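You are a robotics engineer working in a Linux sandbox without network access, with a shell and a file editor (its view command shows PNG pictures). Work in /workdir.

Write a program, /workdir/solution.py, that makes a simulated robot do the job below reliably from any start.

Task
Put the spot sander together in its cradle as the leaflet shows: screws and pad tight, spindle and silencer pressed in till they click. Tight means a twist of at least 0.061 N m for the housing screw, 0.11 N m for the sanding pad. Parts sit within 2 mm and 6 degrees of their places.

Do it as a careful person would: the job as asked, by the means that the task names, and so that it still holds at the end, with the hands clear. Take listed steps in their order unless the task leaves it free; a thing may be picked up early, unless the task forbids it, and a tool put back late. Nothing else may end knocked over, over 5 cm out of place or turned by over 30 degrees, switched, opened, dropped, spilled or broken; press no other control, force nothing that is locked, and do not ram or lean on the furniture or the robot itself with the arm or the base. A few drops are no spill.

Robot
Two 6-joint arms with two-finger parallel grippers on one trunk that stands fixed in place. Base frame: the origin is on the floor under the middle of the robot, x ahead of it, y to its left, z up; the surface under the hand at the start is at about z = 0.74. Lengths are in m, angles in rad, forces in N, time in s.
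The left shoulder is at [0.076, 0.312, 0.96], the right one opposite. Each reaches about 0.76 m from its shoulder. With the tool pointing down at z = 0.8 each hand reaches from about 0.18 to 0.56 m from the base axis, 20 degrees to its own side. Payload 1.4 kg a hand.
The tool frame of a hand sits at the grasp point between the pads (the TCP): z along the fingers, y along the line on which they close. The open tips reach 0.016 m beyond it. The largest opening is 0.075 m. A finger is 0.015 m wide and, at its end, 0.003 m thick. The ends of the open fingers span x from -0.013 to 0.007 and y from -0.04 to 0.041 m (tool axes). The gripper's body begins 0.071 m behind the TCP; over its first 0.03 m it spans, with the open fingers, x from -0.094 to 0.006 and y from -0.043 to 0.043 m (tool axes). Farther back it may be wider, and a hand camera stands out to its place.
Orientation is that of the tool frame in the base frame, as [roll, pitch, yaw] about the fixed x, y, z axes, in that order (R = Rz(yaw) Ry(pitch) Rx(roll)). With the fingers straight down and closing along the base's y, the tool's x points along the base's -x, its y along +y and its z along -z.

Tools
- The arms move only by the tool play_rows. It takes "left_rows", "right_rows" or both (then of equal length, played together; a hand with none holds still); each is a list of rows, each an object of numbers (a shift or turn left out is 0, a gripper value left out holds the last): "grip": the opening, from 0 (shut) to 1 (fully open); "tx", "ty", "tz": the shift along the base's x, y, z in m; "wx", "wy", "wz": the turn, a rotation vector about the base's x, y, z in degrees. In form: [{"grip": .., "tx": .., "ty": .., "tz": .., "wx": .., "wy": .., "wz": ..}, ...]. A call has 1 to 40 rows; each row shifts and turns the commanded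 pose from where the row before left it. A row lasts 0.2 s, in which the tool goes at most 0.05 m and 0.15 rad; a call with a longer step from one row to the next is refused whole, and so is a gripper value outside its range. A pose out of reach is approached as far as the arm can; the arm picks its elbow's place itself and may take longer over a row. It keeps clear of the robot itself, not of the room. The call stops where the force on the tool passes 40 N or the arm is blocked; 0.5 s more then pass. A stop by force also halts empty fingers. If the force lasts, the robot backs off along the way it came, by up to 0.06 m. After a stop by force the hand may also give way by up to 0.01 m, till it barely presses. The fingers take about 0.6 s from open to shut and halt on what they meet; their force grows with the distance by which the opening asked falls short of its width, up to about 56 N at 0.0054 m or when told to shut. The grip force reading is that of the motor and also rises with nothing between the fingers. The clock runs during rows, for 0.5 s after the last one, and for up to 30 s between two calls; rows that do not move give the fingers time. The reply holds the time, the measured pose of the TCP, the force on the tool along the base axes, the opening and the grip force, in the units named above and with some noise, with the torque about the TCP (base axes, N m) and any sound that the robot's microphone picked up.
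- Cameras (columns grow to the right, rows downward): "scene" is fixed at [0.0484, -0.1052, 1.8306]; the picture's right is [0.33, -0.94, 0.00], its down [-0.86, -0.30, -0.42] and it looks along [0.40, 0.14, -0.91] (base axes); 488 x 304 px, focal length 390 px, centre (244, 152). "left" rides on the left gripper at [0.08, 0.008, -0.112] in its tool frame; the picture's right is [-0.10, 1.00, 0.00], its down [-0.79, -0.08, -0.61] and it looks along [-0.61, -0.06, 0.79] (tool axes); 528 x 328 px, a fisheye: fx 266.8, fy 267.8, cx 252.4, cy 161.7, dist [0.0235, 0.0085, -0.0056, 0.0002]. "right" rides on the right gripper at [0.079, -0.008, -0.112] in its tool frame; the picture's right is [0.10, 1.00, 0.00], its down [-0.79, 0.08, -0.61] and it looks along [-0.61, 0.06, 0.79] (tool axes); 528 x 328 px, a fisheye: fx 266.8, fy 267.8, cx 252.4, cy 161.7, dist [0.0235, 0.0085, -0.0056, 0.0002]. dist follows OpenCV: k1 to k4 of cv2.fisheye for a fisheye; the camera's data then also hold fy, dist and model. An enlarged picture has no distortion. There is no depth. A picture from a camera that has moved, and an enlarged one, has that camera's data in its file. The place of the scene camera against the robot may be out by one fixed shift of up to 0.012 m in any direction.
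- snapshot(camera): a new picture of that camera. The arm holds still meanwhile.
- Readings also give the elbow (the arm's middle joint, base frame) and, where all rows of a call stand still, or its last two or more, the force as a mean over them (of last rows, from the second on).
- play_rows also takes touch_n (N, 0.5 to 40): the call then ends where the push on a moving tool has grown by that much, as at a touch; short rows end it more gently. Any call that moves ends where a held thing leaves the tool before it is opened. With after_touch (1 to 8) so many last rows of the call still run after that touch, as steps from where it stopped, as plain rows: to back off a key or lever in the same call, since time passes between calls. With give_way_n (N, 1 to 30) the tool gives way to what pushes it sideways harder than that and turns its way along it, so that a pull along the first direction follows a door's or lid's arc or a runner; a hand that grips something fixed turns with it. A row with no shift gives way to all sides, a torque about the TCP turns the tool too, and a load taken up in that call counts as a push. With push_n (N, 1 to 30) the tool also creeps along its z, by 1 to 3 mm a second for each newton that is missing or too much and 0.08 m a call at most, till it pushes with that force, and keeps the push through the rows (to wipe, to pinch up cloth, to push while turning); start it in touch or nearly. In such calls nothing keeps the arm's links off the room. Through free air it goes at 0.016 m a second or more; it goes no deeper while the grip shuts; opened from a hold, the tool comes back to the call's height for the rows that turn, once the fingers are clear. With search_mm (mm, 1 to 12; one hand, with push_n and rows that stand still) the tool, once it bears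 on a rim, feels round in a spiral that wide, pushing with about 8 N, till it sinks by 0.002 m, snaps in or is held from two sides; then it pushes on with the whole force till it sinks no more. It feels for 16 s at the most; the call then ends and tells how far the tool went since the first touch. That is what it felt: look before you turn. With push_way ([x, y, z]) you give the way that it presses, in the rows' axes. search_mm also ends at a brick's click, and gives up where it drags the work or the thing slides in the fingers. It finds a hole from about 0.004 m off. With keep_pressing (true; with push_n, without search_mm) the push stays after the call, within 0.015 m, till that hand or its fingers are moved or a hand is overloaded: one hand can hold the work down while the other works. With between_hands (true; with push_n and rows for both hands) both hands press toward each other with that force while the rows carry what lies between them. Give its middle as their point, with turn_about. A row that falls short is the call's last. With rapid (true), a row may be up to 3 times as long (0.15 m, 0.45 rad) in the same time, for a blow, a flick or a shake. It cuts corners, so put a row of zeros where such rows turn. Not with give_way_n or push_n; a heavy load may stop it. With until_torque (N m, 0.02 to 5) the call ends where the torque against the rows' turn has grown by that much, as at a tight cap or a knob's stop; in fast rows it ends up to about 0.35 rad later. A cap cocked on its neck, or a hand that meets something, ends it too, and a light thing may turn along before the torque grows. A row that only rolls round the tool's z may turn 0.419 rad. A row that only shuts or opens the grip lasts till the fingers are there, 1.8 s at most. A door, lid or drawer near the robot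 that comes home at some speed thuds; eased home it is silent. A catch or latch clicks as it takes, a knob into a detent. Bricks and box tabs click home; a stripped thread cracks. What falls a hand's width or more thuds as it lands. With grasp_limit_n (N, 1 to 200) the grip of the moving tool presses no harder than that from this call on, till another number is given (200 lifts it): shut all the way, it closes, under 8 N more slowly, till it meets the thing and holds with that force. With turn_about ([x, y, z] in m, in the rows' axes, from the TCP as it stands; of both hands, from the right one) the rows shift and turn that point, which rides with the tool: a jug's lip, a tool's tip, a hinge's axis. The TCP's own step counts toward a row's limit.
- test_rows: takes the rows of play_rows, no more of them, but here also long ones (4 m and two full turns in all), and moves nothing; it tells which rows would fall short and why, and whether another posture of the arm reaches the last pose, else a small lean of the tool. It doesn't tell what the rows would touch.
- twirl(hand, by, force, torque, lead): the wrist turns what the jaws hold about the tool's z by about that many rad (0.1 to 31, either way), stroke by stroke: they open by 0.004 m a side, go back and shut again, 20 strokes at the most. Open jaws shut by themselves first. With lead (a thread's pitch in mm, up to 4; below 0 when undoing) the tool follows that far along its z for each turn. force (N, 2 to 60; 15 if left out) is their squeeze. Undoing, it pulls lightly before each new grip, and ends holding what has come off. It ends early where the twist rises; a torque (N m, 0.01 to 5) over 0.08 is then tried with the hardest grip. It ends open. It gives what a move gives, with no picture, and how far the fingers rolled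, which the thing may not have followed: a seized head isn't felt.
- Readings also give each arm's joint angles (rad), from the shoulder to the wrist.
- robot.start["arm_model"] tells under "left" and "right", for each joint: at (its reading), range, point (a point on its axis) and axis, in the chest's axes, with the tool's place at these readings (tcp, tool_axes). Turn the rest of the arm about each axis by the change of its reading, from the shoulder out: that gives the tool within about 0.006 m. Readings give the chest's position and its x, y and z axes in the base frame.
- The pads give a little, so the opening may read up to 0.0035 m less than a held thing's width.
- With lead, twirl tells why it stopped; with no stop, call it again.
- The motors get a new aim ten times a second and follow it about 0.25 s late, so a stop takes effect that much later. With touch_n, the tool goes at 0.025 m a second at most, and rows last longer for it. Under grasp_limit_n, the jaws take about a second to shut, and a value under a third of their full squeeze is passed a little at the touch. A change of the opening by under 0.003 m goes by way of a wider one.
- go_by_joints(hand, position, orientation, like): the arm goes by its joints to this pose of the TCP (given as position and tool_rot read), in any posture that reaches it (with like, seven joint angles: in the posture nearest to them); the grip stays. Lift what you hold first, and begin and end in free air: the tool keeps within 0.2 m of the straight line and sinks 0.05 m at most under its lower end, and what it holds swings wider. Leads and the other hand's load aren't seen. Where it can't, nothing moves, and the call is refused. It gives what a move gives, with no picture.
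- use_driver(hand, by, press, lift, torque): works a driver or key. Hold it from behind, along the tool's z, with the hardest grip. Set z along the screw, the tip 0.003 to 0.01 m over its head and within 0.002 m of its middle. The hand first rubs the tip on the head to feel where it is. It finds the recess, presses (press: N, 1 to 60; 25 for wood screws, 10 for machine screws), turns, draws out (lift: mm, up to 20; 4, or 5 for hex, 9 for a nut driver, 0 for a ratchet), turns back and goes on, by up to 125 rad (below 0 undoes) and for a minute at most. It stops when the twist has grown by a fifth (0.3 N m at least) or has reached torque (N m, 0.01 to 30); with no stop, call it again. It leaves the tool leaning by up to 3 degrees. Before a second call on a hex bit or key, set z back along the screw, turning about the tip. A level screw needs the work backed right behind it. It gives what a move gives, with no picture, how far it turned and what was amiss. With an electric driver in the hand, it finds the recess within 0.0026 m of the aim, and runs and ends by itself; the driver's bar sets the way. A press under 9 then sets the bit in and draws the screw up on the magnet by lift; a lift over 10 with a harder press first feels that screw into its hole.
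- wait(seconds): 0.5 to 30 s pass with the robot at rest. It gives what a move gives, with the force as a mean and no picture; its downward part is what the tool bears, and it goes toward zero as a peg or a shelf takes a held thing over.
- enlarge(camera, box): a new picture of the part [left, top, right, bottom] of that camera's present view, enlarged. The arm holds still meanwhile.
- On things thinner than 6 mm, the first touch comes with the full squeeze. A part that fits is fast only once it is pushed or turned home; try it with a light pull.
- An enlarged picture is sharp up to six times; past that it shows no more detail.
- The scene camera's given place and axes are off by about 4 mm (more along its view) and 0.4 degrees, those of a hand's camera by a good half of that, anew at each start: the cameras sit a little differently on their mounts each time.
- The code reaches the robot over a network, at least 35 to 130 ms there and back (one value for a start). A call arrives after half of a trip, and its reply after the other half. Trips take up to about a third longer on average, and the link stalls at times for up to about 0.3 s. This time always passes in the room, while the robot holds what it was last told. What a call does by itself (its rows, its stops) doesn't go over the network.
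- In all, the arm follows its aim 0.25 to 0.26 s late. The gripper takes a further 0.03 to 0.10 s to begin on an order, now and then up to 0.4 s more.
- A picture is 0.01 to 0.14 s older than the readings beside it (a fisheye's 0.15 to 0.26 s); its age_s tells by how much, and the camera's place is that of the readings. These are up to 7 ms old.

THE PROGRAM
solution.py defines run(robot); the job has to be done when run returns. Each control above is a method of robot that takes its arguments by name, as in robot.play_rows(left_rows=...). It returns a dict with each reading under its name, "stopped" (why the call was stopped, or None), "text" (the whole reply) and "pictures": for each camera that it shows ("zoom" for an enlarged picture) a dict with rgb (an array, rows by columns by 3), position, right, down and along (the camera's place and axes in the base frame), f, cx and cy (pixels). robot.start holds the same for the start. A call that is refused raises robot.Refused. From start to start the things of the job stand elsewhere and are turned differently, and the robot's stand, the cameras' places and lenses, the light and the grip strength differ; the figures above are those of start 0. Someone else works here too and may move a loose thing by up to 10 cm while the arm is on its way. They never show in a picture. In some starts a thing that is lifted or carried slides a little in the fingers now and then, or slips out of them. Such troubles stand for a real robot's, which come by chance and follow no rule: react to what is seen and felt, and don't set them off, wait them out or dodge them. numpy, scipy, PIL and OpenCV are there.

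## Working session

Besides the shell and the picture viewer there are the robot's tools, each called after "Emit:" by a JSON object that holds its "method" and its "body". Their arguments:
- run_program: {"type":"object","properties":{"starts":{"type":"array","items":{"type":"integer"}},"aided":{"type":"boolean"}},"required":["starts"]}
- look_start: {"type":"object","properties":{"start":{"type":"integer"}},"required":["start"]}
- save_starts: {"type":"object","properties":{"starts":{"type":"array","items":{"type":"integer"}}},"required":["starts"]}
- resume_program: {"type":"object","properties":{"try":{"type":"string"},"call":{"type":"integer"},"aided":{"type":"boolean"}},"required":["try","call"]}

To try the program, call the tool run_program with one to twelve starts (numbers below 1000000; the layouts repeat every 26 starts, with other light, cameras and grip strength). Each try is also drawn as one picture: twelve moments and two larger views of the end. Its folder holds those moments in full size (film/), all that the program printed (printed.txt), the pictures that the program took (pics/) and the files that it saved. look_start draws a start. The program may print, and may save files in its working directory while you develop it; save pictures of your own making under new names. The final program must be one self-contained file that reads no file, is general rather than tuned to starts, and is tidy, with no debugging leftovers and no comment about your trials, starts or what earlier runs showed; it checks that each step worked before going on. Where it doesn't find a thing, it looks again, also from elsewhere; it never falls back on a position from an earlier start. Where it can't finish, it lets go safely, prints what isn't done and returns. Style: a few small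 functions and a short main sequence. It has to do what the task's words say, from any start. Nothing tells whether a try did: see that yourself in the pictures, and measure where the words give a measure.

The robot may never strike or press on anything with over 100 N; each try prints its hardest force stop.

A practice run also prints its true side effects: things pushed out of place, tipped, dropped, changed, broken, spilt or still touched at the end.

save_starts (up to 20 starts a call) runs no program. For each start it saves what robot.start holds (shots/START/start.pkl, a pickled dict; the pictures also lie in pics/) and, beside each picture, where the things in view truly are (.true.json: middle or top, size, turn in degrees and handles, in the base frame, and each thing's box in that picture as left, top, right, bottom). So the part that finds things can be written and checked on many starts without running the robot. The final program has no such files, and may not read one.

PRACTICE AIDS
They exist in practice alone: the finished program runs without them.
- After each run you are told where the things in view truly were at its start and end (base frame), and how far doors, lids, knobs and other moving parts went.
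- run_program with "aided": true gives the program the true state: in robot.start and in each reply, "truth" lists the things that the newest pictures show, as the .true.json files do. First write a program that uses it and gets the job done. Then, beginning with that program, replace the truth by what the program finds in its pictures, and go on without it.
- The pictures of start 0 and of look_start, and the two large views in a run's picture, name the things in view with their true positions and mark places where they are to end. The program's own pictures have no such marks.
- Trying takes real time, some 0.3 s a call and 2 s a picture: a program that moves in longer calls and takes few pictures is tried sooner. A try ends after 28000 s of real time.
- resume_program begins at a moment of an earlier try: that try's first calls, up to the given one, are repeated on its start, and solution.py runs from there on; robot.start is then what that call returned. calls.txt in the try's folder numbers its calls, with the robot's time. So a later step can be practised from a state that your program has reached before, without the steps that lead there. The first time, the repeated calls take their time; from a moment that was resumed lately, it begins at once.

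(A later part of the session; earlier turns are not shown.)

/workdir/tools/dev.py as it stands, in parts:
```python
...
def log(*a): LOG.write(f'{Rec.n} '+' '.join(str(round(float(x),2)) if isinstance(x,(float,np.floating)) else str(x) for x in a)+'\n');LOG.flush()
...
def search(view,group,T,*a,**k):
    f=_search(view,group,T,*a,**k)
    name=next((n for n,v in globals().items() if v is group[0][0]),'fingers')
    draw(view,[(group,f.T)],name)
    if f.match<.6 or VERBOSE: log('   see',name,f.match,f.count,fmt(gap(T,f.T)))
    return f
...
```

Emit:
{"method": "run_program", "body": {"starts": [3,4,5,6,7,9,10,12,13,14,15,19], "aided": true}}

```text
start 3: the program ran to its end; ended at 249 s after 208 calls; force stops 0; side effects: none; picture: runs/019_start3/film.png
truly, at the start (base frame, m): ball bearing middle [0.4, 0.205, 0.744], turned -166.0 degrees; ball bearing middle [0.564, -0.148, 0.744], turned 95.0 degrees; bronze end plate middle [0.616, 0.037, 0.744], turned -45.0 degrees; slotted rotor middle [0.666, 0.262, 0.751], turned 34.0 degrees; motor cylinder middle [0.397, 0.04, 0.75], turned 126.0 degrees; grey end plate middle [0.346, -0.063, 0.744], turned 153.0 degrees; motor housing middle [0.404, -0.375, 0.768], turned -102.0 degrees; housing screw middle [0.485, -0.19, 0.777], turned -90.0 degrees; housing screw middle [0.485, -0.222, 0.777], turned -90.0 degrees; housing screw middle [0.485, -0.254, 0.777], turned -90.0 degrees; sander spindle middle [0.375, -0.206, 0.754], turned -162.0 degrees; exhaust silencer middle [0.485, -0.292, 0.79], turned -90.0 degrees; sanding pad middle [0.59, -0.235, 0.789], turned -90.0 degrees; tee handle hex key middle [0.589, -0.333, 0.806], turned -90.0 degrees
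truly, at the end (base frame, m): ball bearing middle [0.509, 0.011, 0.779], turned -145.0 degrees; ball bearing middle [0.564, -0.148, 0.744], turned 95.0 degrees; bronze end plate middle [0.51, 0.011, 0.782], turned -90.0 degrees; slotted rotor middle [0.51, 0.011, 0.795], turned 55.0 degrees; motor cylinder middle [0.385, 0.042, 0.75], turned 127.0 degrees; rotor vane middle [0.57, 0.318, 0.757], turned 0.0 degrees; rotor vane middle [0.57, 0.216, 0.757], turned 0.0 degrees; rotor vane middle [0.57, 0.182, 0.757], turned 0.0 degrees; grey end plate middle [0.346, -0.063, 0.744], turned 153.0 degrees; motor housing middle [0.404, -0.375, 0.768], turned -102.0 degrees; housing screw middle [0.485, -0.19, 0.777], turned -90.0 degrees; housing screw middle [0.485, -0.222, 0.777], turned -90.0 degrees; housing screw middle [0.485, -0.254, 0.777], turned -90.0 degrees; sander spindle middle [0.375, -0.206, 0.754], turned -162.0 degrees; exhaust silencer middle [0.485, -0.292, 0.79], turned -90.0 degrees; sanding pad middle [0.59, -0.235, 0.789], turned -90.0 degrees

start 4: the program ran to its end; ended at 235 s after 189 calls; force stops 0; side effects: motor screw is still touched; picture: runs/019_start4/film.png
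truly, at the start (base frame, m): ball bearing middle [0.536, 0.105, 0.744], turned 90.0 degrees; ball bearing middle [0.615, -0.147, 0.744], turned 71.0 degrees; bronze end plate middle [0.343, 0.104, 0.744], turned 23.0 degrees; slotted rotor middle [0.46, 0.093, 0.751], turned 133.0 degrees; motor cylinder middle [0.477, 0.306, 0.75], turned -176.0 degrees; rotor vane middle [0.57, 0.268, 0.757], turned 0.0 degrees; rotor vane middle [0.57, 0.234, 0.757], turned 0.0 degrees; grey end plate middle [0.419, -0.081, 0.744], turned 70.0 degrees; motor housing middle [0.374, -0.444, 0.768], turned 82.0 degrees; housing screw middle [0.485, -0.24, 0.777], turned -90.0 degrees; housing screw middle [0.485, -0.272, 0.777], turned -90.0 degrees; housing screw middle [0.485, -0.304, 0.777], turned -90.0 degrees; sander spindle middle [0.375, -0.253, 0.754], turned 107.0 degrees; exhaust silencer middle [0.485, -0.342, 0.79], turned -90.0 degrees; sanding pad middle [0.59, -0.285, 0.789], turned -90.0 degrees; sander head middle [0.51, -0.079, 0.782], turned -90.0 degrees
truly, at the end (base frame, m): ball bearing middle [0.536, 0.105, 0.744], turned 90.0 degrees; ball bearing middle [0.615, -0.147, 0.744], turned 71.0 degrees; bronze end plate middle [0.343, 0.104, 0.744], turned 23.0 degrees; slotted rotor middle [0.46, 0.093, 0.751], turned 133.0 degrees; motor cylinder middle [0.477, 0.306, 0.75], turned -176.0 degrees; rotor vane middle [0.57, 0.166, 0.757], turned 0.0 degrees; rotor vane middle [0.57, 0.132, 0.757], turned 0.0 degrees; grey end plate middle [0.419, -0.081, 0.744], turned 70.0 degrees; motor housing middle [0.509, -0.042, 0.806], turned -89.0 degrees; housing screw middle [0.485, -0.24, 0.777], turned -90.0 degrees; housing screw middle [0.48, -0.061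, 0.856], turned -61.0 degrees; housing screw middle [0.485, -0.304, 0.777], turned -90.0 degrees; sander spindle middle [0.375, -0.253, 0.754], turned 107.0 degrees; exhaust silencer middle [0.485, -0.342, 0.79], turned -90.0 degrees; sanding pad middle [0.59, -0.285, 0.789], turned -90.0 degrees; sander head middle [0.51, -0.079, 0.782], turned -89.0 degrees

start 5: the program ran to its end; ended at 509 s after 427 calls; force stops 0; side effects: motor vane is still touched; picture: runs/019_start5/film.png
truly, at the start (base frame, m): ball bearing middle [0.464, 0.328, 0.744], turned 63.0 degrees; ball bearing middle [0.361, -0.436, 0.744], turned -169.0 degrees; bronze end plate middle [0.653, 0.313, 0.744], turned 147.0 degrees; slotted rotor middle [0.573, 0.154, 0.751], turned -93.0 degrees; motor cylinder middle [0.393, 0.212, 0.75], turned -26.0 degrees; rotor vane middle [0.57, 0.368, 0.757], turned 0.0 degrees; rotor vane middle [0.57, 0.334, 0.757], turned 0.0 degrees; grey end plate middle [0.335, 0.033, 0.744], turned 105.0 degrees; motor housing middle [0.608, -0.391, 0.768], turned -102.0 degrees; housing screw middle [0.485, -0.14, 0.777], turned -90.0 degrees; housing screw middle [0.485, -0.172, 0.777], turned -90.0 degrees; housing screw middle [0.485, -0.204, 0.777], turned -90.0 degrees; sander spindle middle [0.378, -0.278, 0.754], turned 148.0 degrees; exhaust silencer middle [0.485, -0.242, 0.79], turned -90.0 degrees; sanding pad middle [0.59, -0.185, 0.789], turned -90.0 degrees; tee handle hex key middle [0.589, -0.283, 0.806], turned -90.0 degrees
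truly, at the end (base frame, m): ball bearing middle [0.361, -0.436, 0.744], turned -169.0 degrees; bronze end plate middle [0.51, 0.06, 0.782], turned -90.0 degrees; slotted rotor middle [0.509, 0.061, 0.795], turned -32.0 degrees; motor cylinder middle [0.509, 0.06, 0.796], turned -91.0 degrees; rotor vane middle [0.57, 0.368, 0.757], turned 0.0 degrees; rotor vane middle [0.57, 0.334, 0.757], turned 0.0 degrees; rotor vane middle [0.493, 0.061, 0.819], turned 6.0 degrees; rotor vane middle [0.505, 0.072, 0.796], turned -66.0 degrees; grey end plate middle [0.335, 0.033, 0.744], turned 105.0 degrees; motor housing middle [0.608, -0.391, 0.768], turned -102.0 degrees; housing screw middle [0.485, -0.14, 0.777], turned -90.0 degrees; housing screw middle [0.485, -0.172, 0.777], turned -90.0 degrees; housing screw middle [0.485, -0.204, 0.777], turned -90.0 degrees; sander spindle middle [0.378, -0.278, 0.754], turned 148.0 degrees; exhaust silencer middle [0.485, -0.242, 0.79], turned -90.0 degrees; sanding pad middle [0.59, -0.185, 0.789], turned -90.0 degrees

start 6: the program ran to its end; ended at 35 s after 32 calls; force stops 0; side effects: none; picture: runs/019_start6/film.png
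truly, at the start (base frame, m): ball bearing middle [0.307, -0.05, 0.744], turned 9.0 degrees; ball bearing middle [0.369, 0.117, 0.744], turned 178.0 degrees; bronze end plate middle [0.62, 0.051, 0.744], turned 0.0 degrees; slotted rotor middle [0.599, -0.164, 0.751], turned 111.0 degrees; motor cylinder middle [0.445, 0.167, 0.75], turned 27.0 degrees; grey end plate middle [0.399, -0.277, 0.744], turned 62.0 degrees; motor housing middle [0.381, -0.534, 0.768], turned -76.0 degrees; housing screw middle [0.485, -0.29, 0.777], turned -90.0 degrees; housing screw middle [0.485, -0.322, 0.777], turned -90.0 degrees; housing screw middle [0.485, -0.354, 0.777], turned -90.0 degrees; sander spindle middle [0.322, -0.427, 0.754], turned -42.0 degrees; exhaust silencer middle [0.485, -0.392, 0.79], turned -90.0 degrees; sanding pad middle [0.59, -0.335, 0.789], turned -90.0 degrees; tee handle hex key middle [0.589, -0.433, 0.806], turned -90.0 degrees
truly, at the end (base frame, m): ball bearing middle [0.383, -0.103, 0.744], turned 10.0 degrees; ball bearing middle [0.369, 0.117, 0.744], turned 178.0 degrees; bronze end plate middle [0.62, 0.051, 0.744], turned 0.0 degrees; slotted rotor middle [0.599, -0.164, 0.751], turned 111.0 degrees; motor cylinder middle [0.445, 0.167, 0.75], turned 27.0 degrees; grey end plate middle [0.399, -0.277, 0.744], turned 62.0 degrees; motor housing middle [0.381, -0.534, 0.768], turned -76.0 degrees; housing screw middle [0.485, -0.29, 0.777], turned -90.0 degrees; housing screw middle [0.485, -0.322, 0.777], turned -90.0 degrees; housing screw middle [0.485, -0.354, 0.777], turned -90.0 degrees; sander spindle middle [0.322, -0.427, 0.754], turned -42.0 degrees; exhaust silencer middle [0.485, -0.392, 0.79], turned -90.0 degrees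; sanding pad middle [0.59, -0.335, 0.789], turned -90.0 degrees; sander head middle [0.51, -0.129, 0.782], turned -90.0 degrees

start 7: the program ran to its end; ended at 105 s after 83 calls; force stops 0; side effects: motor head is still touched; motor bearing is still touched; picture: runs/019_start7/film.png
truly, at the start (base frame, m): ball bearing middle [0.485, 0.455, 0.744], turned -178.0 degrees; ball bearing middle [0.629, 0.029, 0.744], turned 109.0 degrees; bronze end plate middle [0.35, 0.357, 0.744], turned 141.0 degrees; slotted rotor middle [0.306, 0.251, 0.751], turned -91.0 degrees; motor cylinder middle [0.413, -0.003, 0.75], turned -115.0 degrees; rotor vane middle [0.57, 0.418, 0.757], turned 0.0 degrees; grey end plate middle [0.295, 0.043, 0.744], turned -138.0 degrees; motor housing middle [0.369, -0.179, 0.768], turned 78.0 degrees; housing screw middle [0.485, -0.09, 0.777], turned -90.0 degrees; housing screw middle [0.485, -0.122, 0.777], turned -90.0 degrees; housing screw middle [0.485, -0.154, 0.777], turned -90.0 degrees; sander spindle middle [0.606, -0.068, 0.754], turned -149.0 degrees; exhaust silencer middle [0.485, -0.192, 0.79], turned -90.0 degrees; sanding pad middle [0.59, -0.135, 0.789], turned -90.0 degrees; tee handle hex key middle [0.589, -0.233, 0.806], turned -90.0 degrees
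truly, at the end (base frame, m): ball bearing middle [0.51, 0.11, 0.781], turned 178.0 degrees; ball bearing middle [0.629, 0.029, 0.744], turned 109.0 degrees; bronze end plate middle [0.35, 0.357, 0.744], turned 141.0 degrees; slotted rotor middle [0.306, 0.251, 0.751], turned -91.0 degrees; motor cylinder middle [0.413, -0.003, 0.75], turned -115.0 degrees; rotor vane middle [0.57, 0.418, 0.757], turned 0.0 degrees; rotor vane middle [0.57, 0.384, 0.757], turned 0.0 degrees; rotor vane middle [0.57, 0.35, 0.757], turned 0.0 degrees; rotor vane middle [0.57, 0.316, 0.757], turned 0.0 degrees; rotor vane middle [0.57, 0.282, 0.757], turned 0.0 degrees; grey end plate middle [0.295, 0.043, 0.744], turned -138.0 degrees; motor housing middle [0.369, -0.179, 0.768], turned 78.0 degrees; housing screw middle [0.485, -0.09, 0.777], turned -90.0 degrees; housing screw middle [0.485, -0.122, 0.777], turned -90.0 degrees; housing screw middle [0.485, -0.154, 0.777], turned -90.0 degrees; sander spindle middle [0.606, -0.068, 0.754], turned -149.0 degrees

start 9: the program ran to its end; ended at 141 s after 137 calls; force stops 0; side effects: motor bearing is still touched; picture: runs/019_start9/film.png
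truly, at the start (base frame, m): ball bearing middle [0.408, 0.203, 0.744], turned -178.0 degrees; ball bearing middle [0.572, -0.145, 0.744], turned 132.0 degrees; bronze end plate middle [0.701, 0.368, 0.744], turned 59.0 degrees; slotted rotor middle [0.459, 0.349, 0.751], turned 163.0 degrees; motor cylinder middle [0.49, 0.234, 0.75], turned 162.0 degrees; rotor vane middle [0.57, 0.318, 0.757], turned 0.0 degrees; grey end plate middle [0.414, 0.097, 0.744], turned -132.0 degrees; motor housing middle [0.38, -0.409, 0.768], turned 13.0 degrees; housing screw middle [0.485, -0.19, 0.777], turned -90.0 degrees; housing screw middle [0.485, -0.222, 0.777], turned -90.0 degrees; housing screw middle [0.485, -0.254, 0.777], turned -90.0 degrees; sander spindle middle [0.424, -0.149, 0.754], turned -79.0 degrees; exhaust silencer middle [0.485, -0.292, 0.79], turned -90.0 degrees; sanding pad middle [0.59, -0.235, 0.789], turned -90.0 degrees; tee handle hex key middle [0.589, -0.333, 0.806], turned -90.0 degrees
truly, at the end (base frame, m): ball bearing middle [0.504, 0.012, 0.784], turned -175.0 degrees; ball bearing middle [0.572, -0.145, 0.744], turned 132.0 degrees; bronze end plate middle [0.701, 0.368, 0.744], turned 59.0 degrees; slotted rotor middle [0.459, 0.349, 0.751], turned 163.0 degrees; motor cylinder middle [0.49, 0.234, 0.75], turned 162.0 degrees; rotor vane middle [0.57, 0.318, 0.757], turned 0.0 degrees; rotor vane middle [0.57, 0.284, 0.757], turned 0.0 degrees; rotor vane middle [0.57, 0.25, 0.757], turned 0.0 degrees; rotor vane middle [0.57, 0.216, 0.757], turned 0.0 degrees; grey end plate middle [0.414, 0.097, 0.744], turned -132.0 degrees; motor housing middle [0.38, -0.409, 0.768], turned 13.0 degrees; housing screw middle [0.485, -0.19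, 0.777], turned -90.0 degrees; housing screw middle [0.485, -0.222, 0.777], turned -90.0 degrees; housing screw middle [0.485, -0.254, 0.777], turned -90.0 degrees; sander spindle middle [0.424, -0.149, 0.754], turned -79.0 degrees; exhaust silencer middle [0.485, -0.292, 0.79], turned -90.0 degrees

start 10: the program ran to its end; ended at 300 s after 256 calls; force stops 0; side effects: motor vane is still touched; picture: runs/019_start10/film.png
truly, at the start (base frame, m): ball bearing middle [0.442, 0.221, 0.744], turned -161.0 degrees; ball bearing middle [0.451, 0.112, 0.744], turned -165.0 degrees; bronze end plate middle [0.451, 0.295, 0.744], turned 17.0 degrees; slotted rotor middle [0.483, 0.37, 0.751], turned -119.0 degrees; motor cylinder middle [0.363, 0.126, 0.75], turned -137.0 degrees; rotor vane middle [0.57, 0.318, 0.757], turned 0.0 degrees; rotor vane middle [0.57, 0.284, 0.757], turned 0.0 degrees; rotor vane middle [0.57, 0.25, 0.757], turned 0.0 degrees; grey end plate middle [0.356, -0.314, 0.744], turned -139.0 degrees; motor housing middle [0.542, -0.43, 0.768], turned -9.0 degrees; housing screw middle [0.485, -0.19, 0.777], turned -90.0 degrees; housing screw middle [0.485, -0.222, 0.777], turned -90.0 degrees; housing screw middle [0.485, -0.254, 0.777], turned -90.0 degrees; sander spindle middle [0.382, -0.16, 0.754], turned 99.0 degrees; exhaust silencer middle [0.485, -0.292, 0.79], turned -90.0 degrees; sanding pad middle [0.59, -0.235, 0.789], turned -90.0 degrees
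truly, at the end (base frame, m): ball bearing middle [0.509, 0.011, 0.779], turned -166.0 degrees; ball bearing middle [0.451, 0.112, 0.744], turned -165.0 degrees; bronze end plate middle [0.509, 0.011, 0.782], turned -89.0 degrees; slotted rotor middle [0.508, 0.011, 0.795], turned -167.0 degrees; motor cylinder middle [0.509, 0.011, 0.796], turned -90.0 degrees; rotor vane middle [0.57, 0.318, 0.757], turned 0.0 degrees; rotor vane middle [0.57, 0.284, 0.757], turned 0.0 degrees; rotor vane middle [0.57, 0.25, 0.757], turned 0.0 degrees; rotor vane middle [0.496, 0.008, 0.824], turned 13.0 degrees; rotor vane middle [0.502, 0.021, 0.796], turned -58.0 degrees; grey end plate middle [0.356, -0.314, 0.744], turned -139.0 degrees; motor housing middle [0.542, -0.43, 0.768], turned -9.0 degrees; housing screw middle [0.485, -0.19, 0.777], turned -90.0 degrees; housing screw middle [0.485, -0.222, 0.777], turned -90.0 degrees; housing screw middle [0.485, -0.254, 0.777], turned -90.0 degrees; sander spindle middle [0.382, -0.16, 0.754], turned 99.0 degrees

start 12: the program ran to its end; ended at 164 s after 141 calls; force stops 0; side effects: motor housing is still touched; picture: runs/019_start12/film.png
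truly, at the start (base frame, m): ball bearing middle [0.567, -0.125, 0.744], turned 147.0 degrees; ball bearing middle [0.361, -0.056, 0.744], turned -132.0 degrees; bronze end plate middle [0.396, 0.069, 0.744], turned 44.0 degrees; slotted rotor middle [0.434, 0.28, 0.751], turned 146.0 degrees; motor cylinder middle [0.537, 0.381, 0.75], turned -91.0 degrees; grey end plate middle [0.348, -0.2, 0.744], turned 123.0 degrees; motor housing middle [0.413, -0.481, 0.768], turned 119.0 degrees; housing screw middle [0.485, -0.19, 0.777], turned -90.0 degrees; housing screw middle [0.485, -0.222, 0.777], turned -90.0 degrees; housing screw middle [0.485, -0.254, 0.777], turned -90.0 degrees; sander spindle middle [0.321, -0.306, 0.754], turned 74.0 degrees; exhaust silencer middle [0.485, -0.292, 0.79], turned -90.0 degrees; sanding pad middle [0.59, -0.235, 0.789], turned -90.0 degrees; sander head middle [0.51, -0.029, 0.782], turned -90.0 degrees; tee handle hex key middle [0.589, -0.333, 0.806], turned -90.0 degrees
truly, at the end (base frame, m): ball bearing middle [0.567, -0.125, 0.744], turned 147.0 degrees; ball bearing middle [0.361, -0.056, 0.744], turned -132.0 degrees; bronze end plate middle [0.396, 0.069, 0.744], turned 44.0 degrees; slotted rotor middle [0.434, 0.28, 0.751], turned 146.0 degrees; motor cylinder middle [0.537, 0.381, 0.75], turned -91.0 degrees; rotor vane middle [0.57, 0.216, 0.757], turned 0.0 degrees; rotor vane middle [0.57, 0.182, 0.757], turned 0.0 degrees; grey end plate middle [0.348, -0.2, 0.744], turned 123.0 degrees; motor housing middle [0.509, 0.006, 0.857], turned -89.0 degrees; housing screw middle [0.485, -0.19, 0.777], turned -90.0 degrees; housing screw middle [0.485, -0.222, 0.777], turned -90.0 degrees; housing screw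 middle [0.485, -0.254, 0.777], turned -90.0 degrees; sander spindle middle [0.321, -0.306, 0.754], turned 74.0 degrees; exhaust silencer middle [0.485, -0.292, 0.79], turned -90.0 degrees; sanding pad middle [0.59, -0.235, 0.789], turned -90.0 degrees; sander head middle [0.51, -0.029, 0.782], turned -89.0 degrees

start 13: the program ran to its end; ended at 162 s after 154 calls; force stops 0; side effects: motor bearing is still touched; picture: runs/019_start13/film.png
truly, at the start (base frame, m): ball bearing middle [0.523, 0.126, 0.744], turned -64.0 degrees; ball bearing middle [0.375, -0.364, 0.744], turned -46.0 degrees; bronze end plate middle [0.433, 0.284, 0.744], turned 82.0 degrees; slotted rotor middle [0.625, 0.328, 0.751], turned -135.0 degrees; motor cylinder middle [0.438, 0.138, 0.75], turned 89.0 degrees; grey end plate middle [0.399, -0.237, 0.744], turned 45.0 degrees; motor housing middle [0.371, -0.458, 0.768], turned -91.0 degrees; housing screw middle [0.485, -0.19, 0.777], turned -90.0 degrees; housing screw middle [0.485, -0.222, 0.777], turned -90.0 degrees; housing screw middle [0.485, -0.254, 0.777], turned -90.0 degrees; sander spindle middle [0.6, -0.105, 0.754], turned -42.0 degrees; exhaust silencer middle [0.485, -0.292, 0.79], turned -90.0 degrees; sanding pad middle [0.59, -0.235, 0.789], turned -90.0 degrees; sander head middle [0.51, -0.029, 0.782], turned -90.0 degrees; tee handle hex key middle [0.589, -0.333, 0.806], turned -90.0 degrees
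truly, at the end (base frame, m): ball bearing middle [0.506, 0.012, 0.785], turned -60.0 degrees; ball bearing middle [0.375, -0.364, 0.744], turned -46.0 degrees; bronze end plate middle [0.433, 0.284, 0.744], turned 82.0 degrees; slotted rotor middle [0.625, 0.328, 0.751], turned -135.0 degrees; motor cylinder middle [0.438, 0.138, 0.75], turned 89.0 degrees; rotor vane middle [0.57, 0.284, 0.757], turned 0.0 degrees; rotor vane middle [0.57, 0.25, 0.757], turned 0.0 degrees; rotor vane middle [0.57, 0.216, 0.757], turned 0.0 degrees; rotor vane middle [0.57, 0.182, 0.757], turned 0.0 degrees; grey end plate middle [0.399, -0.237, 0.744], turned 45.0 degrees; motor housing middle [0.371, -0.458, 0.768], turned -91.0 degrees; housing screw middle [0.485, -0.19, 0.777], turned -90.0 degrees; housing screw middle [0.485, -0.222, 0.777], turned -90.0 degrees; housing screw middle [0.485, -0.254, 0.777], turned -90.0 degrees; sander spindle middle [0.6, -0.105, 0.754], turned -42.0 degrees; exhaust silencer middle [0.485, -0.292, 0.79], turned -90.0 degrees

start 14: the program ran to its end; ended at 192 s after 175 calls; force stops 0; side effects: motor screw is still touched; picture: runs/019_start14/film.png
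truly, at the start (base frame, m): ball bearing middle [0.405, 0.29, 0.744], turned -21.0 degrees; ball bearing middle [0.357, -0.035, 0.744], turned 57.0 degrees; bronze end plate middle [0.415, 0.21, 0.744], turned -125.0 degrees; slotted rotor middle [0.413, -0.202, 0.751], turned -99.0 degrees; motor cylinder middle [0.464, 0.12, 0.75], turned 12.0 degrees; grey end plate middle [0.405, -0.314, 0.744], turned 9.0 degrees; motor housing middle [0.423, -0.502, 0.768], turned -41.0 degrees; housing screw middle [0.485, -0.24, 0.777], turned -90.0 degrees; housing screw middle [0.485, -0.272, 0.777], turned -90.0 degrees; housing screw middle [0.485, -0.304, 0.777], turned -90.0 degrees; sander spindle middle [0.377, -0.111, 0.754], turned 22.0 degrees; exhaust silencer middle [0.485, -0.342, 0.79], turned -90.0 degrees; sanding pad middle [0.59, -0.285, 0.789], turned -90.0 degrees; tee handle hex key middle [0.589, -0.383, 0.806], turned -90.0 degrees
truly, at the end (base frame, m): ball bearing middle [0.405, 0.29, 0.744], turned -21.0 degrees; ball bearing middle [0.357, -0.035, 0.744], turned 57.0 degrees; bronze end plate middle [0.415, 0.21, 0.744], turned -125.0 degrees; slotted rotor middle [0.413, -0.202, 0.751], turned -99.0 degrees; motor cylinder middle [0.464, 0.12, 0.75], turned 12.0 degrees; rotor vane middle [0.57, 0.234, 0.757], turned 0.0 degrees; rotor vane middle [0.57, 0.2, 0.757], turned 0.0 degrees; rotor vane middle [0.57, 0.166, 0.757], turned 0.0 degrees; rotor vane middle [0.57, 0.132, 0.757], turned 0.0 degrees; grey end plate middle [0.405, -0.314, 0.744], turned 9.0 degrees; motor housing middle [0.509, -0.041, 0.806], turned -89.0 degrees; housing screw middle [0.485, -0.24, 0.777], turned -90.0 degrees; housing screw middle [0.483, -0.058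, 0.854], turned -64.0 degrees; housing screw middle [0.485, -0.304, 0.777], turned -90.0 degrees; sander spindle middle [0.377, -0.111, 0.754], turned 22.0 degrees; exhaust silencer middle [0.485, -0.342, 0.79], turned -90.0 degrees

start 15: the program ran to its end; ended at 150 s after 132 calls; force stops 0; side effects: motor housing is still touched; picture: runs/019_start15/film.png
truly, at the start (base frame, m): ball bearing middle [0.501, 0.24, 0.744], turned 160.0 degrees; ball bearing middle [0.424, -0.242, 0.744], turned -125.0 degrees; bronze end plate middle [0.409, 0.086, 0.744], turned 169.0 degrees; slotted rotor middle [0.517, 0.059, 0.751], turned 56.0 degrees; motor cylinder middle [0.415, -0.138, 0.75], turned 38.0 degrees; grey end plate middle [0.329, -0.133, 0.744], turned 96.0 degrees; motor housing middle [0.373, -0.416, 0.768], turned 88.0 degrees; housing screw middle [0.485, -0.29, 0.777], turned -90.0 degrees; housing screw middle [0.485, -0.322, 0.777], turned -90.0 degrees; housing screw middle [0.485, -0.354, 0.777], turned -90.0 degrees; sander spindle middle [0.395, -0.556, 0.754], turned 45.0 degrees; exhaust silencer middle [0.485, -0.392, 0.79], turned -90.0 degrees; sanding pad middle [0.59, -0.335, 0.789], turned -90.0 degrees; tee handle hex key middle [0.589, -0.433, 0.806], turned -90.0 degrees
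truly, at the end (base frame, m): ball bearing middle [0.501, 0.24, 0.744], turned 160.0 degrees; ball bearing middle [0.424, -0.242, 0.744], turned -125.0 degrees; bronze end plate middle [0.409, 0.086, 0.744], turned 169.0 degrees; slotted rotor middle [0.517, 0.059, 0.751], turned 56.0 degrees; motor cylinder middle [0.415, -0.138, 0.75], turned 38.0 degrees; rotor vane middle [0.57, 0.082, 0.757], turned 0.0 degrees; grey end plate middle [0.329, -0.133, 0.744], turned 96.0 degrees; motor housing middle [0.509, -0.092, 0.856], turned -88.0 degrees; housing screw middle [0.485, -0.29, 0.777], turned -90.0 degrees; housing screw middle [0.485, -0.322, 0.777], turned -90.0 degrees; housing screw middle [0.485, -0.354, 0.777], turned -90.0 degrees; sander spindle middle [0.395, -0.556, 0.754], turned 45.0 degrees; exhaust silencer middle [0.485, -0.392, 0.79], turned -90.0 degrees; sanding pad middle [0.59, -0.335, 0.789], turned -90.0 degrees; sander head middle [0.51, -0.129, 0.782], turned -89.0 degrees; leaflet middle [0.793, -0.051, 0.873], turned -93.0 degrees

start 19: the program ran to its end; ended at 150 s after 134 calls; force stops 0; side effects: motor bearing is still touched; picture: runs/019_start19/film.png
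truly, at the start (base frame, m): ball bearing middle [0.573, 0.178, 0.744], turned -4.0 degrees; ball bearing middle [0.281, -0.225, 0.744], turned 81.0 degrees; bronze end plate middle [0.4, 0.157, 0.744], turned -83.0 degrees; slotted rotor middle [0.278, -0.032, 0.751], turned 176.0 degrees; motor cylinder middle [0.47, 0.256, 0.75], turned -88.0 degrees; rotor vane middle [0.52, 0.168, 0.757], turned 0.0 degrees; rotor vane middle [0.52, 0.134, 0.757], turned 0.0 degrees; grey end plate middle [0.553, -0.237, 0.744], turned -87.0 degrees; motor housing middle [0.316, -0.517, 0.768], turned -25.0 degrees; housing screw middle [0.435, -0.34, 0.777], turned -90.0 degrees; housing screw middle [0.435, -0.372, 0.777], turned -90.0 degrees; housing screw middle [0.435, -0.404, 0.777], turned -90.0 degrees; sander spindle middle [0.312, -0.315, 0.754], turned -160.0 degrees; exhaust silencer middle [0.435, -0.442, 0.79], turned -90.0 degrees; sanding pad middle [0.54, -0.385, 0.789], turned -90.0 degrees; sander head middle [0.46, -0.179, 0.782], turned -90.0 degrees
truly, at the end (base frame, m): ball bearing middle [0.455, -0.138, 0.783], turned -6.0 degrees; ball bearing middle [0.281, -0.225, 0.744], turned 81.0 degrees; bronze end plate middle [0.4, 0.157, 0.744], turned -83.0 degrees; slotted rotor middle [0.278, -0.032, 0.751], turned 176.0 degrees; motor cylinder middle [0.47, 0.256, 0.75], turned -88.0 degrees; rotor vane middle [0.52, 0.168, 0.757], turned 0.0 degrees; rotor vane middle [0.52, 0.134, 0.757], turned 0.0 degrees; rotor vane middle [0.52, 0.066, 0.757], turned 0.0 degrees; grey end plate middle [0.553, -0.237, 0.744], turned -87.0 degrees; motor housing middle [0.316, -0.517, 0.768], turned -25.0 degrees; housing screw middle [0.435, -0.34, 0.777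], turned -90.0 degrees; housing screw middle [0.435, -0.372, 0.777], turned -90.0 degrees; housing screw middle [0.435, -0.404, 0.777], turned -90.0 degrees; sander spindle middle [0.312, -0.315, 0.754], turned -160.0 degrees; exhaust silencer middle [0.435, -0.442, 0.79], turned -90.0 degrees; sanding pad middle [0.54, -0.385, 0.789], turned -90.0 degrees
```

```bash
cd /workdir; grep -v "see " runs/019_start19/log.txt | cut -c1-150 | head -64; grep -v "see " runs/019_start12/log.txt | cut -c1-150 | head -40
```

```text
30 == saved setup real 44 sim 29.3
30 ##### bearing left ease 0.75 lean 36.0
32    located [-2.9 -3.4 -0.0 0.0 -0.1 -0.9]
34    width 26.2 in hand err [0.8 0.0 -0.3 0.1 0.3 0.1]
36    held 0.68 [-1.6 -0.3 -1.6 0.3 -0.1 -0.2]
36    seat ease 0.59 heading -15.88 lean 36.14
41    miss out 0.90 across -1.77 lift 11 [-0.13  0.17  0.  ] [ 0.4  3.4 -9.9 -2.6 -1.7 -1.7]
43    miss out -0.83 across -1.16 lift 9 [0.3  0.37 0.  ] [-0.5  2.5 -7.8 -3.9 -2.  -1.8]
45    miss out -0.49 across 0.12 lift 11 [ 0.31 -0.25  0.23] [-0.4  4.4 -6.2  1.3 -3.7 -4.1]
47    miss out 1.07 across 0.88 lift 10 [ 0.23 -0.56  0.29] [-1.   2.9 -7.9 -5.7 -0.5 -4.5]
49    miss out -0.59 across -0.25 lift 10 [ 0.42  0.01 -0.11] [ 0.6  4.9 -8.8 -3.5 -2.5 -1.1]
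51    miss out 0.06 across -0.84 lift 11 [ 0.07 -0.04 -0.1 ] [-0.8  1.8 -1.3 -9.6 -6.2  0. ]
54    miss out -0.26 across 0.63 lift 9 [ 0.24 -0.28  0.12] [-1.4  4.3 -8.3 -0.3 -1.3 -2.8]
56    miss out 1.09 across -0.47 lift 9 [-0.3  -0.16  0.03] [ -0.7   3.1  -5.3 -10.9  -5.6  -2.2]
58    miss out -0.19 across 1.10 lift 8 [ 0.28 -0.36  0.01] [-1.3  2.4 -6.5 -8.5 -1.9  1.2]
60    miss out -0.66 across -0.49 lift 9 [-0.09  0.07  0.09] [-0.8  1.  -1.6 -8.8 -3.  -1.4]
62    miss out -0.09 across -0.79 lift 5 [-0.14  0.23  0.15] [ -3.3   1.3 -10.9   0.1  -4.1  -5.9]
64    miss out 0.61 across 0.18 lift 4 [ 0.13 -0.02 -0.21] [-0.9  0.6 -9.3 -4.9 -5.4 -0.6]
67    miss out 0.09 across -1.82 lift 12 [-0.05  0.04 -0.05] [-0.8  2.6 -1.8 -4.9 -2.1 -2.7]
69    miss out -0.10 across -1.21 lift 8 [0.1  0.11 0.22] [-0.5  2.  -6.9 -1.1 -6.2 -7.1]
71    miss out 0.57 across 0.62 lift 8 [ 0.36 -0.6   0.03] [ -1.3  -0.4  -2.2 -10.2  -2.1  -2.7]
73    miss out 0.22 across 0.07 lift 5 [ 0.34 -0.16  0.12] [ -0.6   0.1 -10.8  -1.6  -3.7  -3.3]
75    down False out -2.03 across 0.91 in by -1.7 [ 0.98 -0.08  0.24]
79    miss out 0.75 across -1.75 lift 12 [-0.29  0.16 -0.03] [ 0.1  3.9 -6.7 -7.1 -5.6 -3.3]
81    miss out 0.31 across -0.09 lift 10 [ 0.12 -0.19  0.14] [ 0.3  2.5 -6.2 -8.9 -5.2 -3.9]
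83    down False out -1.22 across 0.60 in by 0.4 [ 0.6  -0.03  0.15]
86    down True out -1.63 across 0.82 in by 0.5 [ 0.57 -0.06  0.02]
90    miss out 0.45 across -0.71 lift 14 [-0.13  0.   -0.24] [ 0.5  2.5 -4.3 -1.5 -4.8 -0.3]
92    miss out 1.02 across -0.17 lift 11 [-0.18 -0.03  0.13] [-0.8  1.3 -6.9 -6.2 -3.7 -3. ]
94    miss out -0.18 across 0.89 lift 9 [ 0.23 -0.15  0.2 ] [-0.7  0.5 -6.6 -6.3 -1.4 -2.9]
96    miss out -1.14 across -0.78 lift 8 [0.12 0.41 0.14] [  0.9   1.5 -12.4   4.4  -4.   -4.2]
98    miss out 0.12 across -0.35 lift 6 [ 0.15  0.24 -0.12] [  0.3   1.  -15.6   5.9  -4.4  -3.6]
100    down False out -1.58 across 0.73 in by -2.8 [ 0.7   0.22 -0.24]
103    down True out 1.35 across 1.76 in by 0.5 [ 0.16 -0.69 -0.15]
107    miss out 1.81 across -1.27 lift 9 [-0.26  0.33 -0.1 ] [  0.3   6.9 -15.8   0.9  -4.3  -2.3]
109    miss out 0.01 across 0.59 lift 10 [0.23 0.01 0.26] [-0.8  4.9 -9.5 -4.8  0.3 -3.3]
111    miss out -0.01 across -0.15 lift 9 [ 0.22  0.17 -0.11] [-0.3  3.4 -6.6 -7.1 -3.   0.4]
113    down False out -1.69 across -0.07 in by -0.2 [ 0.44  0.33 -0.07]
116    down True out -0.75 across 0.35 in by 0.6 [ 0.47  0.21 -0.43]
120    miss out 2.17 across -0.57 lift 12 [-0.24 -0.05  0.08] [-0.8  4.3 -8.4 -6.1 -2.1 -1.4]
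122    miss out -0.77 across 0.18 lift 11 [ 0.26 -0.04  0.37] [-1.3  4.9 -9.1 -1.   1.4 -5.9]
124    miss out -0.28 across -0.65 lift 10 [ 0.34  0.19 -0.22] [-1.   2.6 -8.1 -0.6 -4.7 -0.3]
126    miss out 0.90 across 0.05 lift 11 [ 0.03 -0.19  0.04] [-0.6  0.5 -4.7 -7.2 -4.7  0.4]
128    miss out -0.26 across 0.30 lift 9 [0.18 0.02 0.37] [-0.5  2.  -6.7 -3.9 -1.3 -4.7]
130    down False out -1.65 across 0.63 in by 0.0 [0.61 0.23 0.31]
133    down True out -0.80 across 0.66 in by 0.6 [ 0.57 -0.16  0.18]
134 Traceback (most recent call last):
  File "solution.py", line 1626, in run
    try: f(robot)
         ~^^^^^^^
  File "solution.py", line 1689, in run
    for p in(b.bearings[0],b.bronze,b.rotor,b.cylinder,b.grey,b.bearings[1],b.housing,b.spindle): do(b,p)
                                                                                                  ~~^^^^^
  File "solution.py", line 1622, in do
    put_in(b,fetch(b,part));truths(b,part.name);save(b,part.name.split()[0])
    ~~~~~~^^^^^^^^^^^^^^^^^
  File "solution.py", line 1453, in put_in
    slide_home(bench, arm, feel_in(bench, arm))
                           ~~~~~~~^^^^^^^^^^^^
  File "solution.py", line 1401, in feel_in
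    raise Trouble(f'the {arm.held.name} does not go in')
<run_path>.Trouble: the bearing does not go in

134 END real 277 cpu 9 sim 149.6
30 == saved setup real 49 sim 32.6
30 ##### housing right ease 0.92 lean 24.0
32    located [-0.3 4.5 0.0 -0.2 0.1 0.8]
35    width 34.8 in hand err [0.7 0.0 -0.6 -0.0 0.3 -0.1]
37    held 0.85 [-1.2 -0.1 -0.7 -0.0 -0.3 0.4]
37    seat ease 0.79 heading 68.22 lean 23.99
42    miss out -1.92 across -2.04 lift 16 [ 0.2   0.51 -0.15] [ -0.6 -14.8   3.2 -20.   -0.6   0. ]
44    miss out 1.03 across -0.38 lift 13 [0.84 0.2  0.13] [ -0.8 -16.1   2.9 -25.1   0.2  -1.7]
46    miss out -0.45 across -0.44 lift 8 [0.6  0.47 0.24] [  0.1 -14.4 -11.  -12.9  -1.9  -4.1]
48    miss out -0.72 across 1.03 lift 10 [0.86 0.71 0.12] [  1.2 -16.2  -6.  -13.6   1.6  -2.2]
50    miss out 0.72 across 0.03 lift 9 [0.75 0.39 0.2 ] [  0.7 -14.2  -7.6 -15.    1.1  -2.5]
52    miss out 1.50 across -0.21 lift 12 [0.8  0.17 0.26] [ -1.1 -12.9  -7.  -20.6   1.8  -6.3]
55    miss out -1.52 across 0.68 lift 15 [0.45 0.42 0.07] [ -1.9 -16.8  -1.6 -19.2   4.4  -4.5]
57    miss out -1.90 across -0.84 lift 13 [ 0.13  0.28 -0.19] [ -1.7 -16.8  -4.3 -12.4   3.1  -3. ]
59    miss out 0.80 across -0.55 lift 12 [ 0.46 -0.06 -0.15] [ -0.5 -13.5 -11.9 -11.8  -1.2  -0.2]
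61    miss out 0.94 across -0.10 lift 12 [ 0.52 -0.07  0.08] [ -0.2 -17.8  -5.2 -18.   -2.   -0.7]
63    miss out -0.90 across 0.04 lift 15 [0.38 0.11 0.22] [ -0.  -19.1   3.4 -19.5  -2.3  -2.6]
65    miss out 1.22 across 0.41 lift 15 [ 0.64 -0.08  0.09] [  1.2 -16.3  -2.4 -21.1   0.3  -1.6]
68    miss out 0.59 across -0.99 lift 7 [-0.2   0.02  0.  ] [ -0.2  -8.9 -36.9  -0.3  -1.5  -5.1]
70    miss out -1.43 across 1.16 lift 19 [ 0.24  0.29 -0.15] [ -0.9 -14.4  -0.5 -18.5   2.   -0.8]
72    miss out 1.34 across -0.39 lift 13 [ 0.05 -0.18  0.08] [  1.2  -9.7 -21.5 -12.   -0.8  -3.2]
74    miss out -0.30 across -0.31 lift 14 [-0.1   0.06  0.02] [  0.6  -9.6 -19.7 -12.2  -0.6  -2.9]
76    down False out -1.48 across 1.05 in by -0.3 [ 0.01  0.4  -0.21]
80    miss out 1.62 across -1.65 lift 13 [-0.34 -0.37 -0.09] [ -0.5  -9.9 -20.4 -12.   -2.1  -2.5]
82    miss out -0.33 across 1.09 lift 15 [-0.05  0.19  0.06] [ -0.7  -9.6 -15.4 -13.    0.8  -1.2]
84    miss out -0.58 across -0.35 lift 16 [-0.4  -0.09  0.21] [  0.1  -7.4 -20.3  -8.5  -0.7  -5.5]
86    miss out -0.18 across -0.28 lift 11 [-0.41  0.08 -0.11] [ -0.1  -4.9 -36.7   2.7  -2.3  -3.4]
88    down False out -1.68 across 0.83 in by -1.0 [-0.42  0.52 -0.07]
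92    miss out -0.27 across -1.09 lift 9 [-0.06  0.05  0.04] [ -1.7  -9.  -28.2  -1.6   4.2  -3.6]
94    miss out 0.23 across -0.75 lift 18 [ 0.26 -0.24 -0.11] [ -1.  -16.7   3.9 -23.9   0.6  -1.4]
96    miss out 1.12 across -0.96 lift 14 [ 0.24 -0.36  0.09] [  0.3 -17.9  -2.2 -21.9  -2.2  -4.8]
98    miss out -1.72 across -0.10 lift 13 [ 0.08  0.23 -0.18] [ -0.5 -16.7  -5.9 -14.3  -2.6  -1.2]
100    miss out 0.39 across 0.26 lift 9 [0.28 0.12 0.16] [  0.6 -10.7 -23.6  -5.6  -2.7  -1.9]
102    down False out -0.67 across 1.26 in by -2.1 [0.23 0.55 0.17]
105    down True out 3.55 across 4.49 in by 10.5 [ 1.58 -0.38  0.84]
110    miss out -0.49 across -0.45 lift 15 [-0.09  0.04  0.25] [ -1.   -8.1 -25.9  -4.9   1.5  -8.7]
112    miss out -0.59 across -0.29 lift 19 [ 0.01  0.08 -0.33] [ -1.   -8.9 -16.5 -11.1  -0.5  -2. ]
114    miss out -1.21 across 0.01 lift 14 [-0.02  0.22  0.09] [ -1.4 -10.9 -22.5  -2.7   0.2  -3.8]
116    miss out 0.20 across -0.02 lift 17 [ 0.13 -0.09  0.26] [ -1.6 -12.  -14.7  -8.4   1.2  -8.4]
118    down False out 0.14 across 0.81 in by -2.0 [ 0.08  0.41 -0.13]
```

```bash
cd /workdir; python3 - <<'E'
import glob,re,collections
R=collections.defaultdict(list)
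for f in sorted(glob.glob('runs/01[6-9]*/log.txt')):
    part=None;cur=None
    for l in open(f):
        m=re.search(r'##### (\w+)',l)
        if m: part=m[1];cur=[f[6:8]+'/'+f.split('start')[1].split('/')[0]];R[part].append(cur)
        m=re.search(r'seat ease.*lean (\S+)',l)
        if m: cur[0]+='@%.0f'%float(m[1])
        m=re.search(r'down (\S+) out (\S+) across (\S+) in by (\S+)',l)
        if m: cur.append(('|' if m[1] in('0.03','False') else '~')+'%.1f,%.1f:%s'%(float(m[2]),float(m[3]),m[4]))
        if 'result' in l and cur: cur.append('OK')
for p,v in R.items():
    print(p)
    for c in v:
        if len(c)>1: print('   ',' '.join(c)[:230])
E
```

```text
silencer
    17/0@12 |1.0,0.4:5.6 OK OK
    18/0@10 |-0.2,0.2:2.7 OK
housing
    17/1@18 |0.3,0.4:4.4 OK
    18/19@12 |0.8,-0.1:5.2 OK
    18/4@18 |-1.1,1.4:-1.5 ~0.1,3.2:-1.0 |2.3,0.1:6.5 OK
    19/12@24 |-1.5,1.1:-0.3 |-1.7,0.8:-1.0 |-0.7,1.3:-2.1 ~3.5,4.5:10.5 |0.1,0.8:-2.0 ~3.4,5.0:9.1 |-1.2,0.7:-1.9 ~3.4,3.3:9.0
    19/14@18 |-0.9,1.1:1.6 ~3.3,3.1:12.6 |-0.3,-0.2:1.9 OK
    19/15@12 |0.5,0.3:-0.2 ~3.3,1.4:9.4 |-0.6,0.6:1.2 ~3.0,3.2:8.1 |-1.2,1.4:-4.7 |0.0,1.2:0.8 ~3.0,3.1:10.6 |-1.6,0.5:0.3 ~3.2,1.2:11.6
    19/4@18 |-0.7,0.7:-2.1 ~2.9,3.7:3.1 |-0.1,0.6:3.0 OK
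screw
    17/1@24 |1.7,0.2:5.3 OK OK OK OK OK OK OK
    18/4@24 |0.2,2.6:2.0
    19/14@18 |-1.5,0.7:-1.4 ~1.0,2.3:1.3 |-0.6,0.7:1.4 ~1.0,1.0:1.6 |-1.8,0.5:-1.1 |-1.2,0.8:-0.3 ~0.2,1.2:1.0 |-0.9,0.7:0.8 ~-0.4,1.1:0.8
    19/4@19 |-1.6,0.8:0.4 ~-0.9,1.6:0.7 |-1.6,0.3:-0.8 ~2.7,1.6:2.1 |-1.1,1.0:0.6 ~2.1,1.7:2.2 |-1.6,1.2:-0.7 |-0.6,1.0:0.9 ~2.9,1.3:2.5
bearing
    17/3@36 |-1.8,0.2:1.6 OK
    18/19@36 |-0.5,0.1:0.8 ~-0.9,-0.8:2.0 OK
    18/19@12 |-1.0,0.4:2.1 OK
    18/3@36 |-1.4,0.1:1.7
    19/10@36 |0.2,0.3:1.1 ~-0.2,-0.5:2.3 OK
    19/13@36 |-0.8,0.5:-0.8 ~-0.1,0.4:-0.3 |-1.6,1.2:0.0 |-0.7,0.7:0.3 ~-1.6,-0.1:0.3 |0.4,0.6:0.3 ~0.3,0.5:0.4 |-0.9,0.7:0.4 ~-0.6,0.3:0.5
    19/19@36 |-2.0,0.9:-1.7 |-1.2,0.6:0.4 ~-1.6,0.8:0.5 |-1.6,0.7:-2.8 ~1.4,1.8:0.5 |-1.7,-0.1:-0.2 ~-0.8,0.3:0.6 |-1.6,0.6:0.0 ~-0.8,0.7:0.6
    19/3@12 |-1.1,-0.1:-2.2 ~0.1,-0.2:1.4 |-1.9,0.8:0.7 |-0.9,0.9:-1.8 ~-0.3,-0.4:1.9 OK
    19/5@6 |-0.5,0.3:0.5 ~0.1,0.1:1.9 OK
    19/7@6 |-1.7,0.3:-0.0 ~0.0,0.1:1.2 |-0.4,0.2:0.5 ~-0.3,-0.3:1.5
    19/9@36 |-1.3,0.2:1.0 ~-2.4,-0.2:1.0 |-1.4,0.4:-0.2 ~-0.9,-0.1:0.9 |-1.1,0.6:0.8 ~-1.2,-0.0:1.1 |-2.0,0.3:0.9 |-1.5,1.1:0.6
bronze
    17/3@30 |-0.7,0.8:4.8 OK
    17/8@24 |-0.2,0.2:5.6 OK
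    18/10@30 |-0.1,0.0:4.5 OK
    18/19@36 |-0.3,0.2:3.4 OK
    18/8@24 |0.5,-0.1:1.2 ~-0.4,0.2:7.4 OK
    18/9@49 |-0.6,0.9:-0.6 ~0.7,5.9:-0.6 |-0.0,1.2:-0.5 ~-3.2,6.3:3.4
    19/10@18 |-1.4,0.7:-2.1 ~0.1,0.1:8.2 OK
    19/3@30 |-0.9,0.7:0.3 ~0.5,-0.2:11.2 OK
    19/5@12 |-1.4,0.5:-0.9 ~0.2,0.1:8.0 OK
rotor
    17/3@30 |0.4,0.3:2.2 OK
    17/8@24 |-0.2,0.4:0.9 ~-0.3,0.2:2.1 OK
    18/10@18 |0.5,-0.1:1.9 OK
    18/19@12 |-0.2,0.1:2.1 OK
    18/8@25 |1.9,-0.3:-0.2 ~-4.3,3.5:-0.2 |0.7,-0.0:1.9 OK
    19/10@18 |-1.0,0.5:-0.6 ~0.3,0.3:1.8 OK
    19/3@30 |-2.5,0.2:-1.3 |-0.0,0.3:-1.0 ~2.0,0.6:1.1 |-1.4,0.6:-0.8 ~-1.7,0.4:-0.7 |-0.7,0.2:0.2 ~0.4,0.1:2.0 OK
    19/5@12 |-1.9,0.4:-1.9 |-2.1,0.5:-1.4 |-1.8,0.2:-0.1 |-2.9,-0.2:0.1 |-0.1,0.1:1.5 OK
cylinder
    17/3@18 |-0.0,-0.2:6.0 OK
    18/10@18 |0.2,0.2:10.0 OK
    18/19@30 |-0.1,0.3:4.2 OK
    18/8@24 |-0.2,0.3:2.9 OK
    19/10@18 |-1.8,0.1:0.2 ~0.2,0.1:8.7 OK
    19/5@12 |0.1,0.1:4.2 OK
vane
    17/8@24 |0.6,0.2:-1.2 ~3.3,-1.2:8.0 OK
    17/8@24 |-0.8,0.8:-3.6 ~-4.9,4.0:-3.5 |0.5,0.0:-3.8 ~-2.9,-0.4:-3.9 |-0.6,0.2:-4.0 ~-3.9,-0.4:-3.5 |0.2,0.3:-3.9 ~-5.6,1.7:-3.6 |0.1,-0.1:-4.1 ~-3.5,-0.4:-4.0 |-0.1,0.1:-4.2 ~-4.3,-0.9:-3.9
    18/10@18 |-0.2,0.0:2.3
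    18/8@24 |-0.2,-0.0:1.1 ~0.8,1.0:6.8 OK
    18/8@30 |-0.4,-0.1:1.9 OK
    18/8@30 |1.0,0.3:1.0 ~-0.2,1.7:3.6 OK
    18/8@36 |0.1,-0.1:3.6 OK
    18/8@30 |0.8,0.8:-0.3 ~-2.5,3.0:-0.4 |-1.2,-0.1:0.1 ~0.7,0.2:5.4 OK
    19/10@18 |-1.2,0.5:0.4 ~0.4,0.1:8.2 OK
    19/10@18 |-1.9,0.6:0.5 |-1.7,1.3:0.5 |-0.9,0.2:0.1 ~1.0,1.4:7.3 |-0.7,0.4:0.7 ~1.2,1.2:9.0 |-2.1,0.1:-0.0
    19/5@12 |0.3,0.0:2.1 OK
    19/5@12 |-0.7,0.9:1.1 ~0.4,0.3:9.1 OK
    19/5@12 |-1.3,-0.2:-0.6 ~1.1,1.4:4.2 |-0.6,0.2:-0.8 ~1.6,1.2:8.8 |-0.2,0.0:-0.6 ~1.7,1.6:9.6 |-1.3,0.1:-1.5 ~1.8,1.2:6.4 |-0.6,0.5:-0.0 ~2.1,1.2:8.7
grey
    18/19@13 |0.2,-0.0:4.0 OK
spindle
```

```bash
cd /workdir; grep -n "down\|held\|width" runs/019_start9/log.txt | cut -c1-120; grep -n "down\|held\|width" runs/019_start13/log.txt | cut -c1-120; ls runs/019_start9/*.jpg | tail -12 | tr '\n' ' '
```

```text
4:34    width 26.5 in hand err [-1.3 0.0 -0.3 -0.0 -0.1 -0.0]
5:36    held 0.73 [-0.1 0.0 0.1 -0.2 -0.1 0.1]
8:43    down False out -1.32 across 0.18 in by 1.0 [-0.14  0.12  0.08]
9:46    down True out -2.39 across -0.24 in by 1.0 [ 0.1   0.38 -0.21]
14:58    down False out -1.37 across 0.37 in by -0.2 [ 0.42  0.15 -0.02]
15:61    down True out -0.87 across -0.05 in by 0.9 [ 0.32 -0.15  0.09]
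22:77    down False out -1.12 across 0.56 in by 0.8 [0.13 0.16 0.02]
23:80    down True out -1.18 across -0.01 in by 1.1 [ 0.03  0.06 -0.41]
29:94    down False out -1.96 across 0.32 in by 0.9 [0.75 0.24 0.31]
48:136    down False out -1.46 across 1.11 in by 0.6 [-0.24  0.1  -0.02]
63:    raise Trouble(f'the {arm.held.name} does not go in')
4:35    width 26.2 in hand err [-0.1 0.0 -1.1 -0.1 -0.0 -0.1]
5:37    held 0.72 [-0.7 -0.2 -1.3 -0.0 0.2 0.0]
11:50    down False out -0.80 across 0.48 in by -0.8 [ 0.88 -0.63  0.43]
12:53    down True out -0.05 across 0.38 in by -0.3 [ 0.62 -0.88  0.14]
18:67    down False out -1.58 across 1.25 in by 0.0 [0.53 0.5  0.33]
31:96    down False out -0.72 across 0.69 in by 0.3 [ 0.04  0.15 -0.14]
32:99    down True out -1.63 across -0.10 in by 0.3 [ 0.07  0.49 -0.33]
43:124    down False out 0.40 across 0.62 in by 0.3 [0.4  0.05 0.11]
44:127    down True out 0.27 across 0.48 in by 0.4 [ 0.1  -0.1  -0.08]
54:150    down False out -0.90 across 0.69 in by 0.4 [0.19 0.17 0.04]
55:153    down True out -0.62 across 0.34 in by 0.5 [ 0.04  0.26 -0.12]
70:    raise Trouble(f'the {arm.held.name} does not go in')
runs/019_start9/o0126_BEARING.jpg runs/019_start9/o0126_CRADLE.jpg runs/019_start9/o0128_BEARING.jpg runs/019_start9/o0128_CRADLE.jpg runs/019_start9/o0130_BEARING.jpg runs/019_start9/o0130_CRADLE.jpg runs/019_start9/o0132_BEARING.jpg runs/019_start9/o0132_CRADLE.jpg runs/019_start9/o0134_BEARING.jpg runs/019_start9/o0134_CRADLE.jpg runs/019_start9/o0136_BEARING.jpg runs/019_start9/o0136_CRADLE.jpg 
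```

```bash
cd /workdir; python3 - <<'E'
import cv2,glob,numpy as np
fs=['runs/019_start9/o0080_BEARING.jpg','runs/019_start13/o0053_BEARING.jpg','runs/019_start13/o0127_BEARING.jpg']
ims=[cv2.imread(f) for f in fs]
print([i.shape for i in ims])
cv2.imwrite('v/a.png',np.hstack([cv2.resize(i[90:390,120:400],None,fx=1.7,fy=1.7,interpolation=cv2.INTER_CUBIC) for i in ims]))
E
```

```text
[(528, 528, 3), (528, 528, 3), (528, 528, 3)]
```

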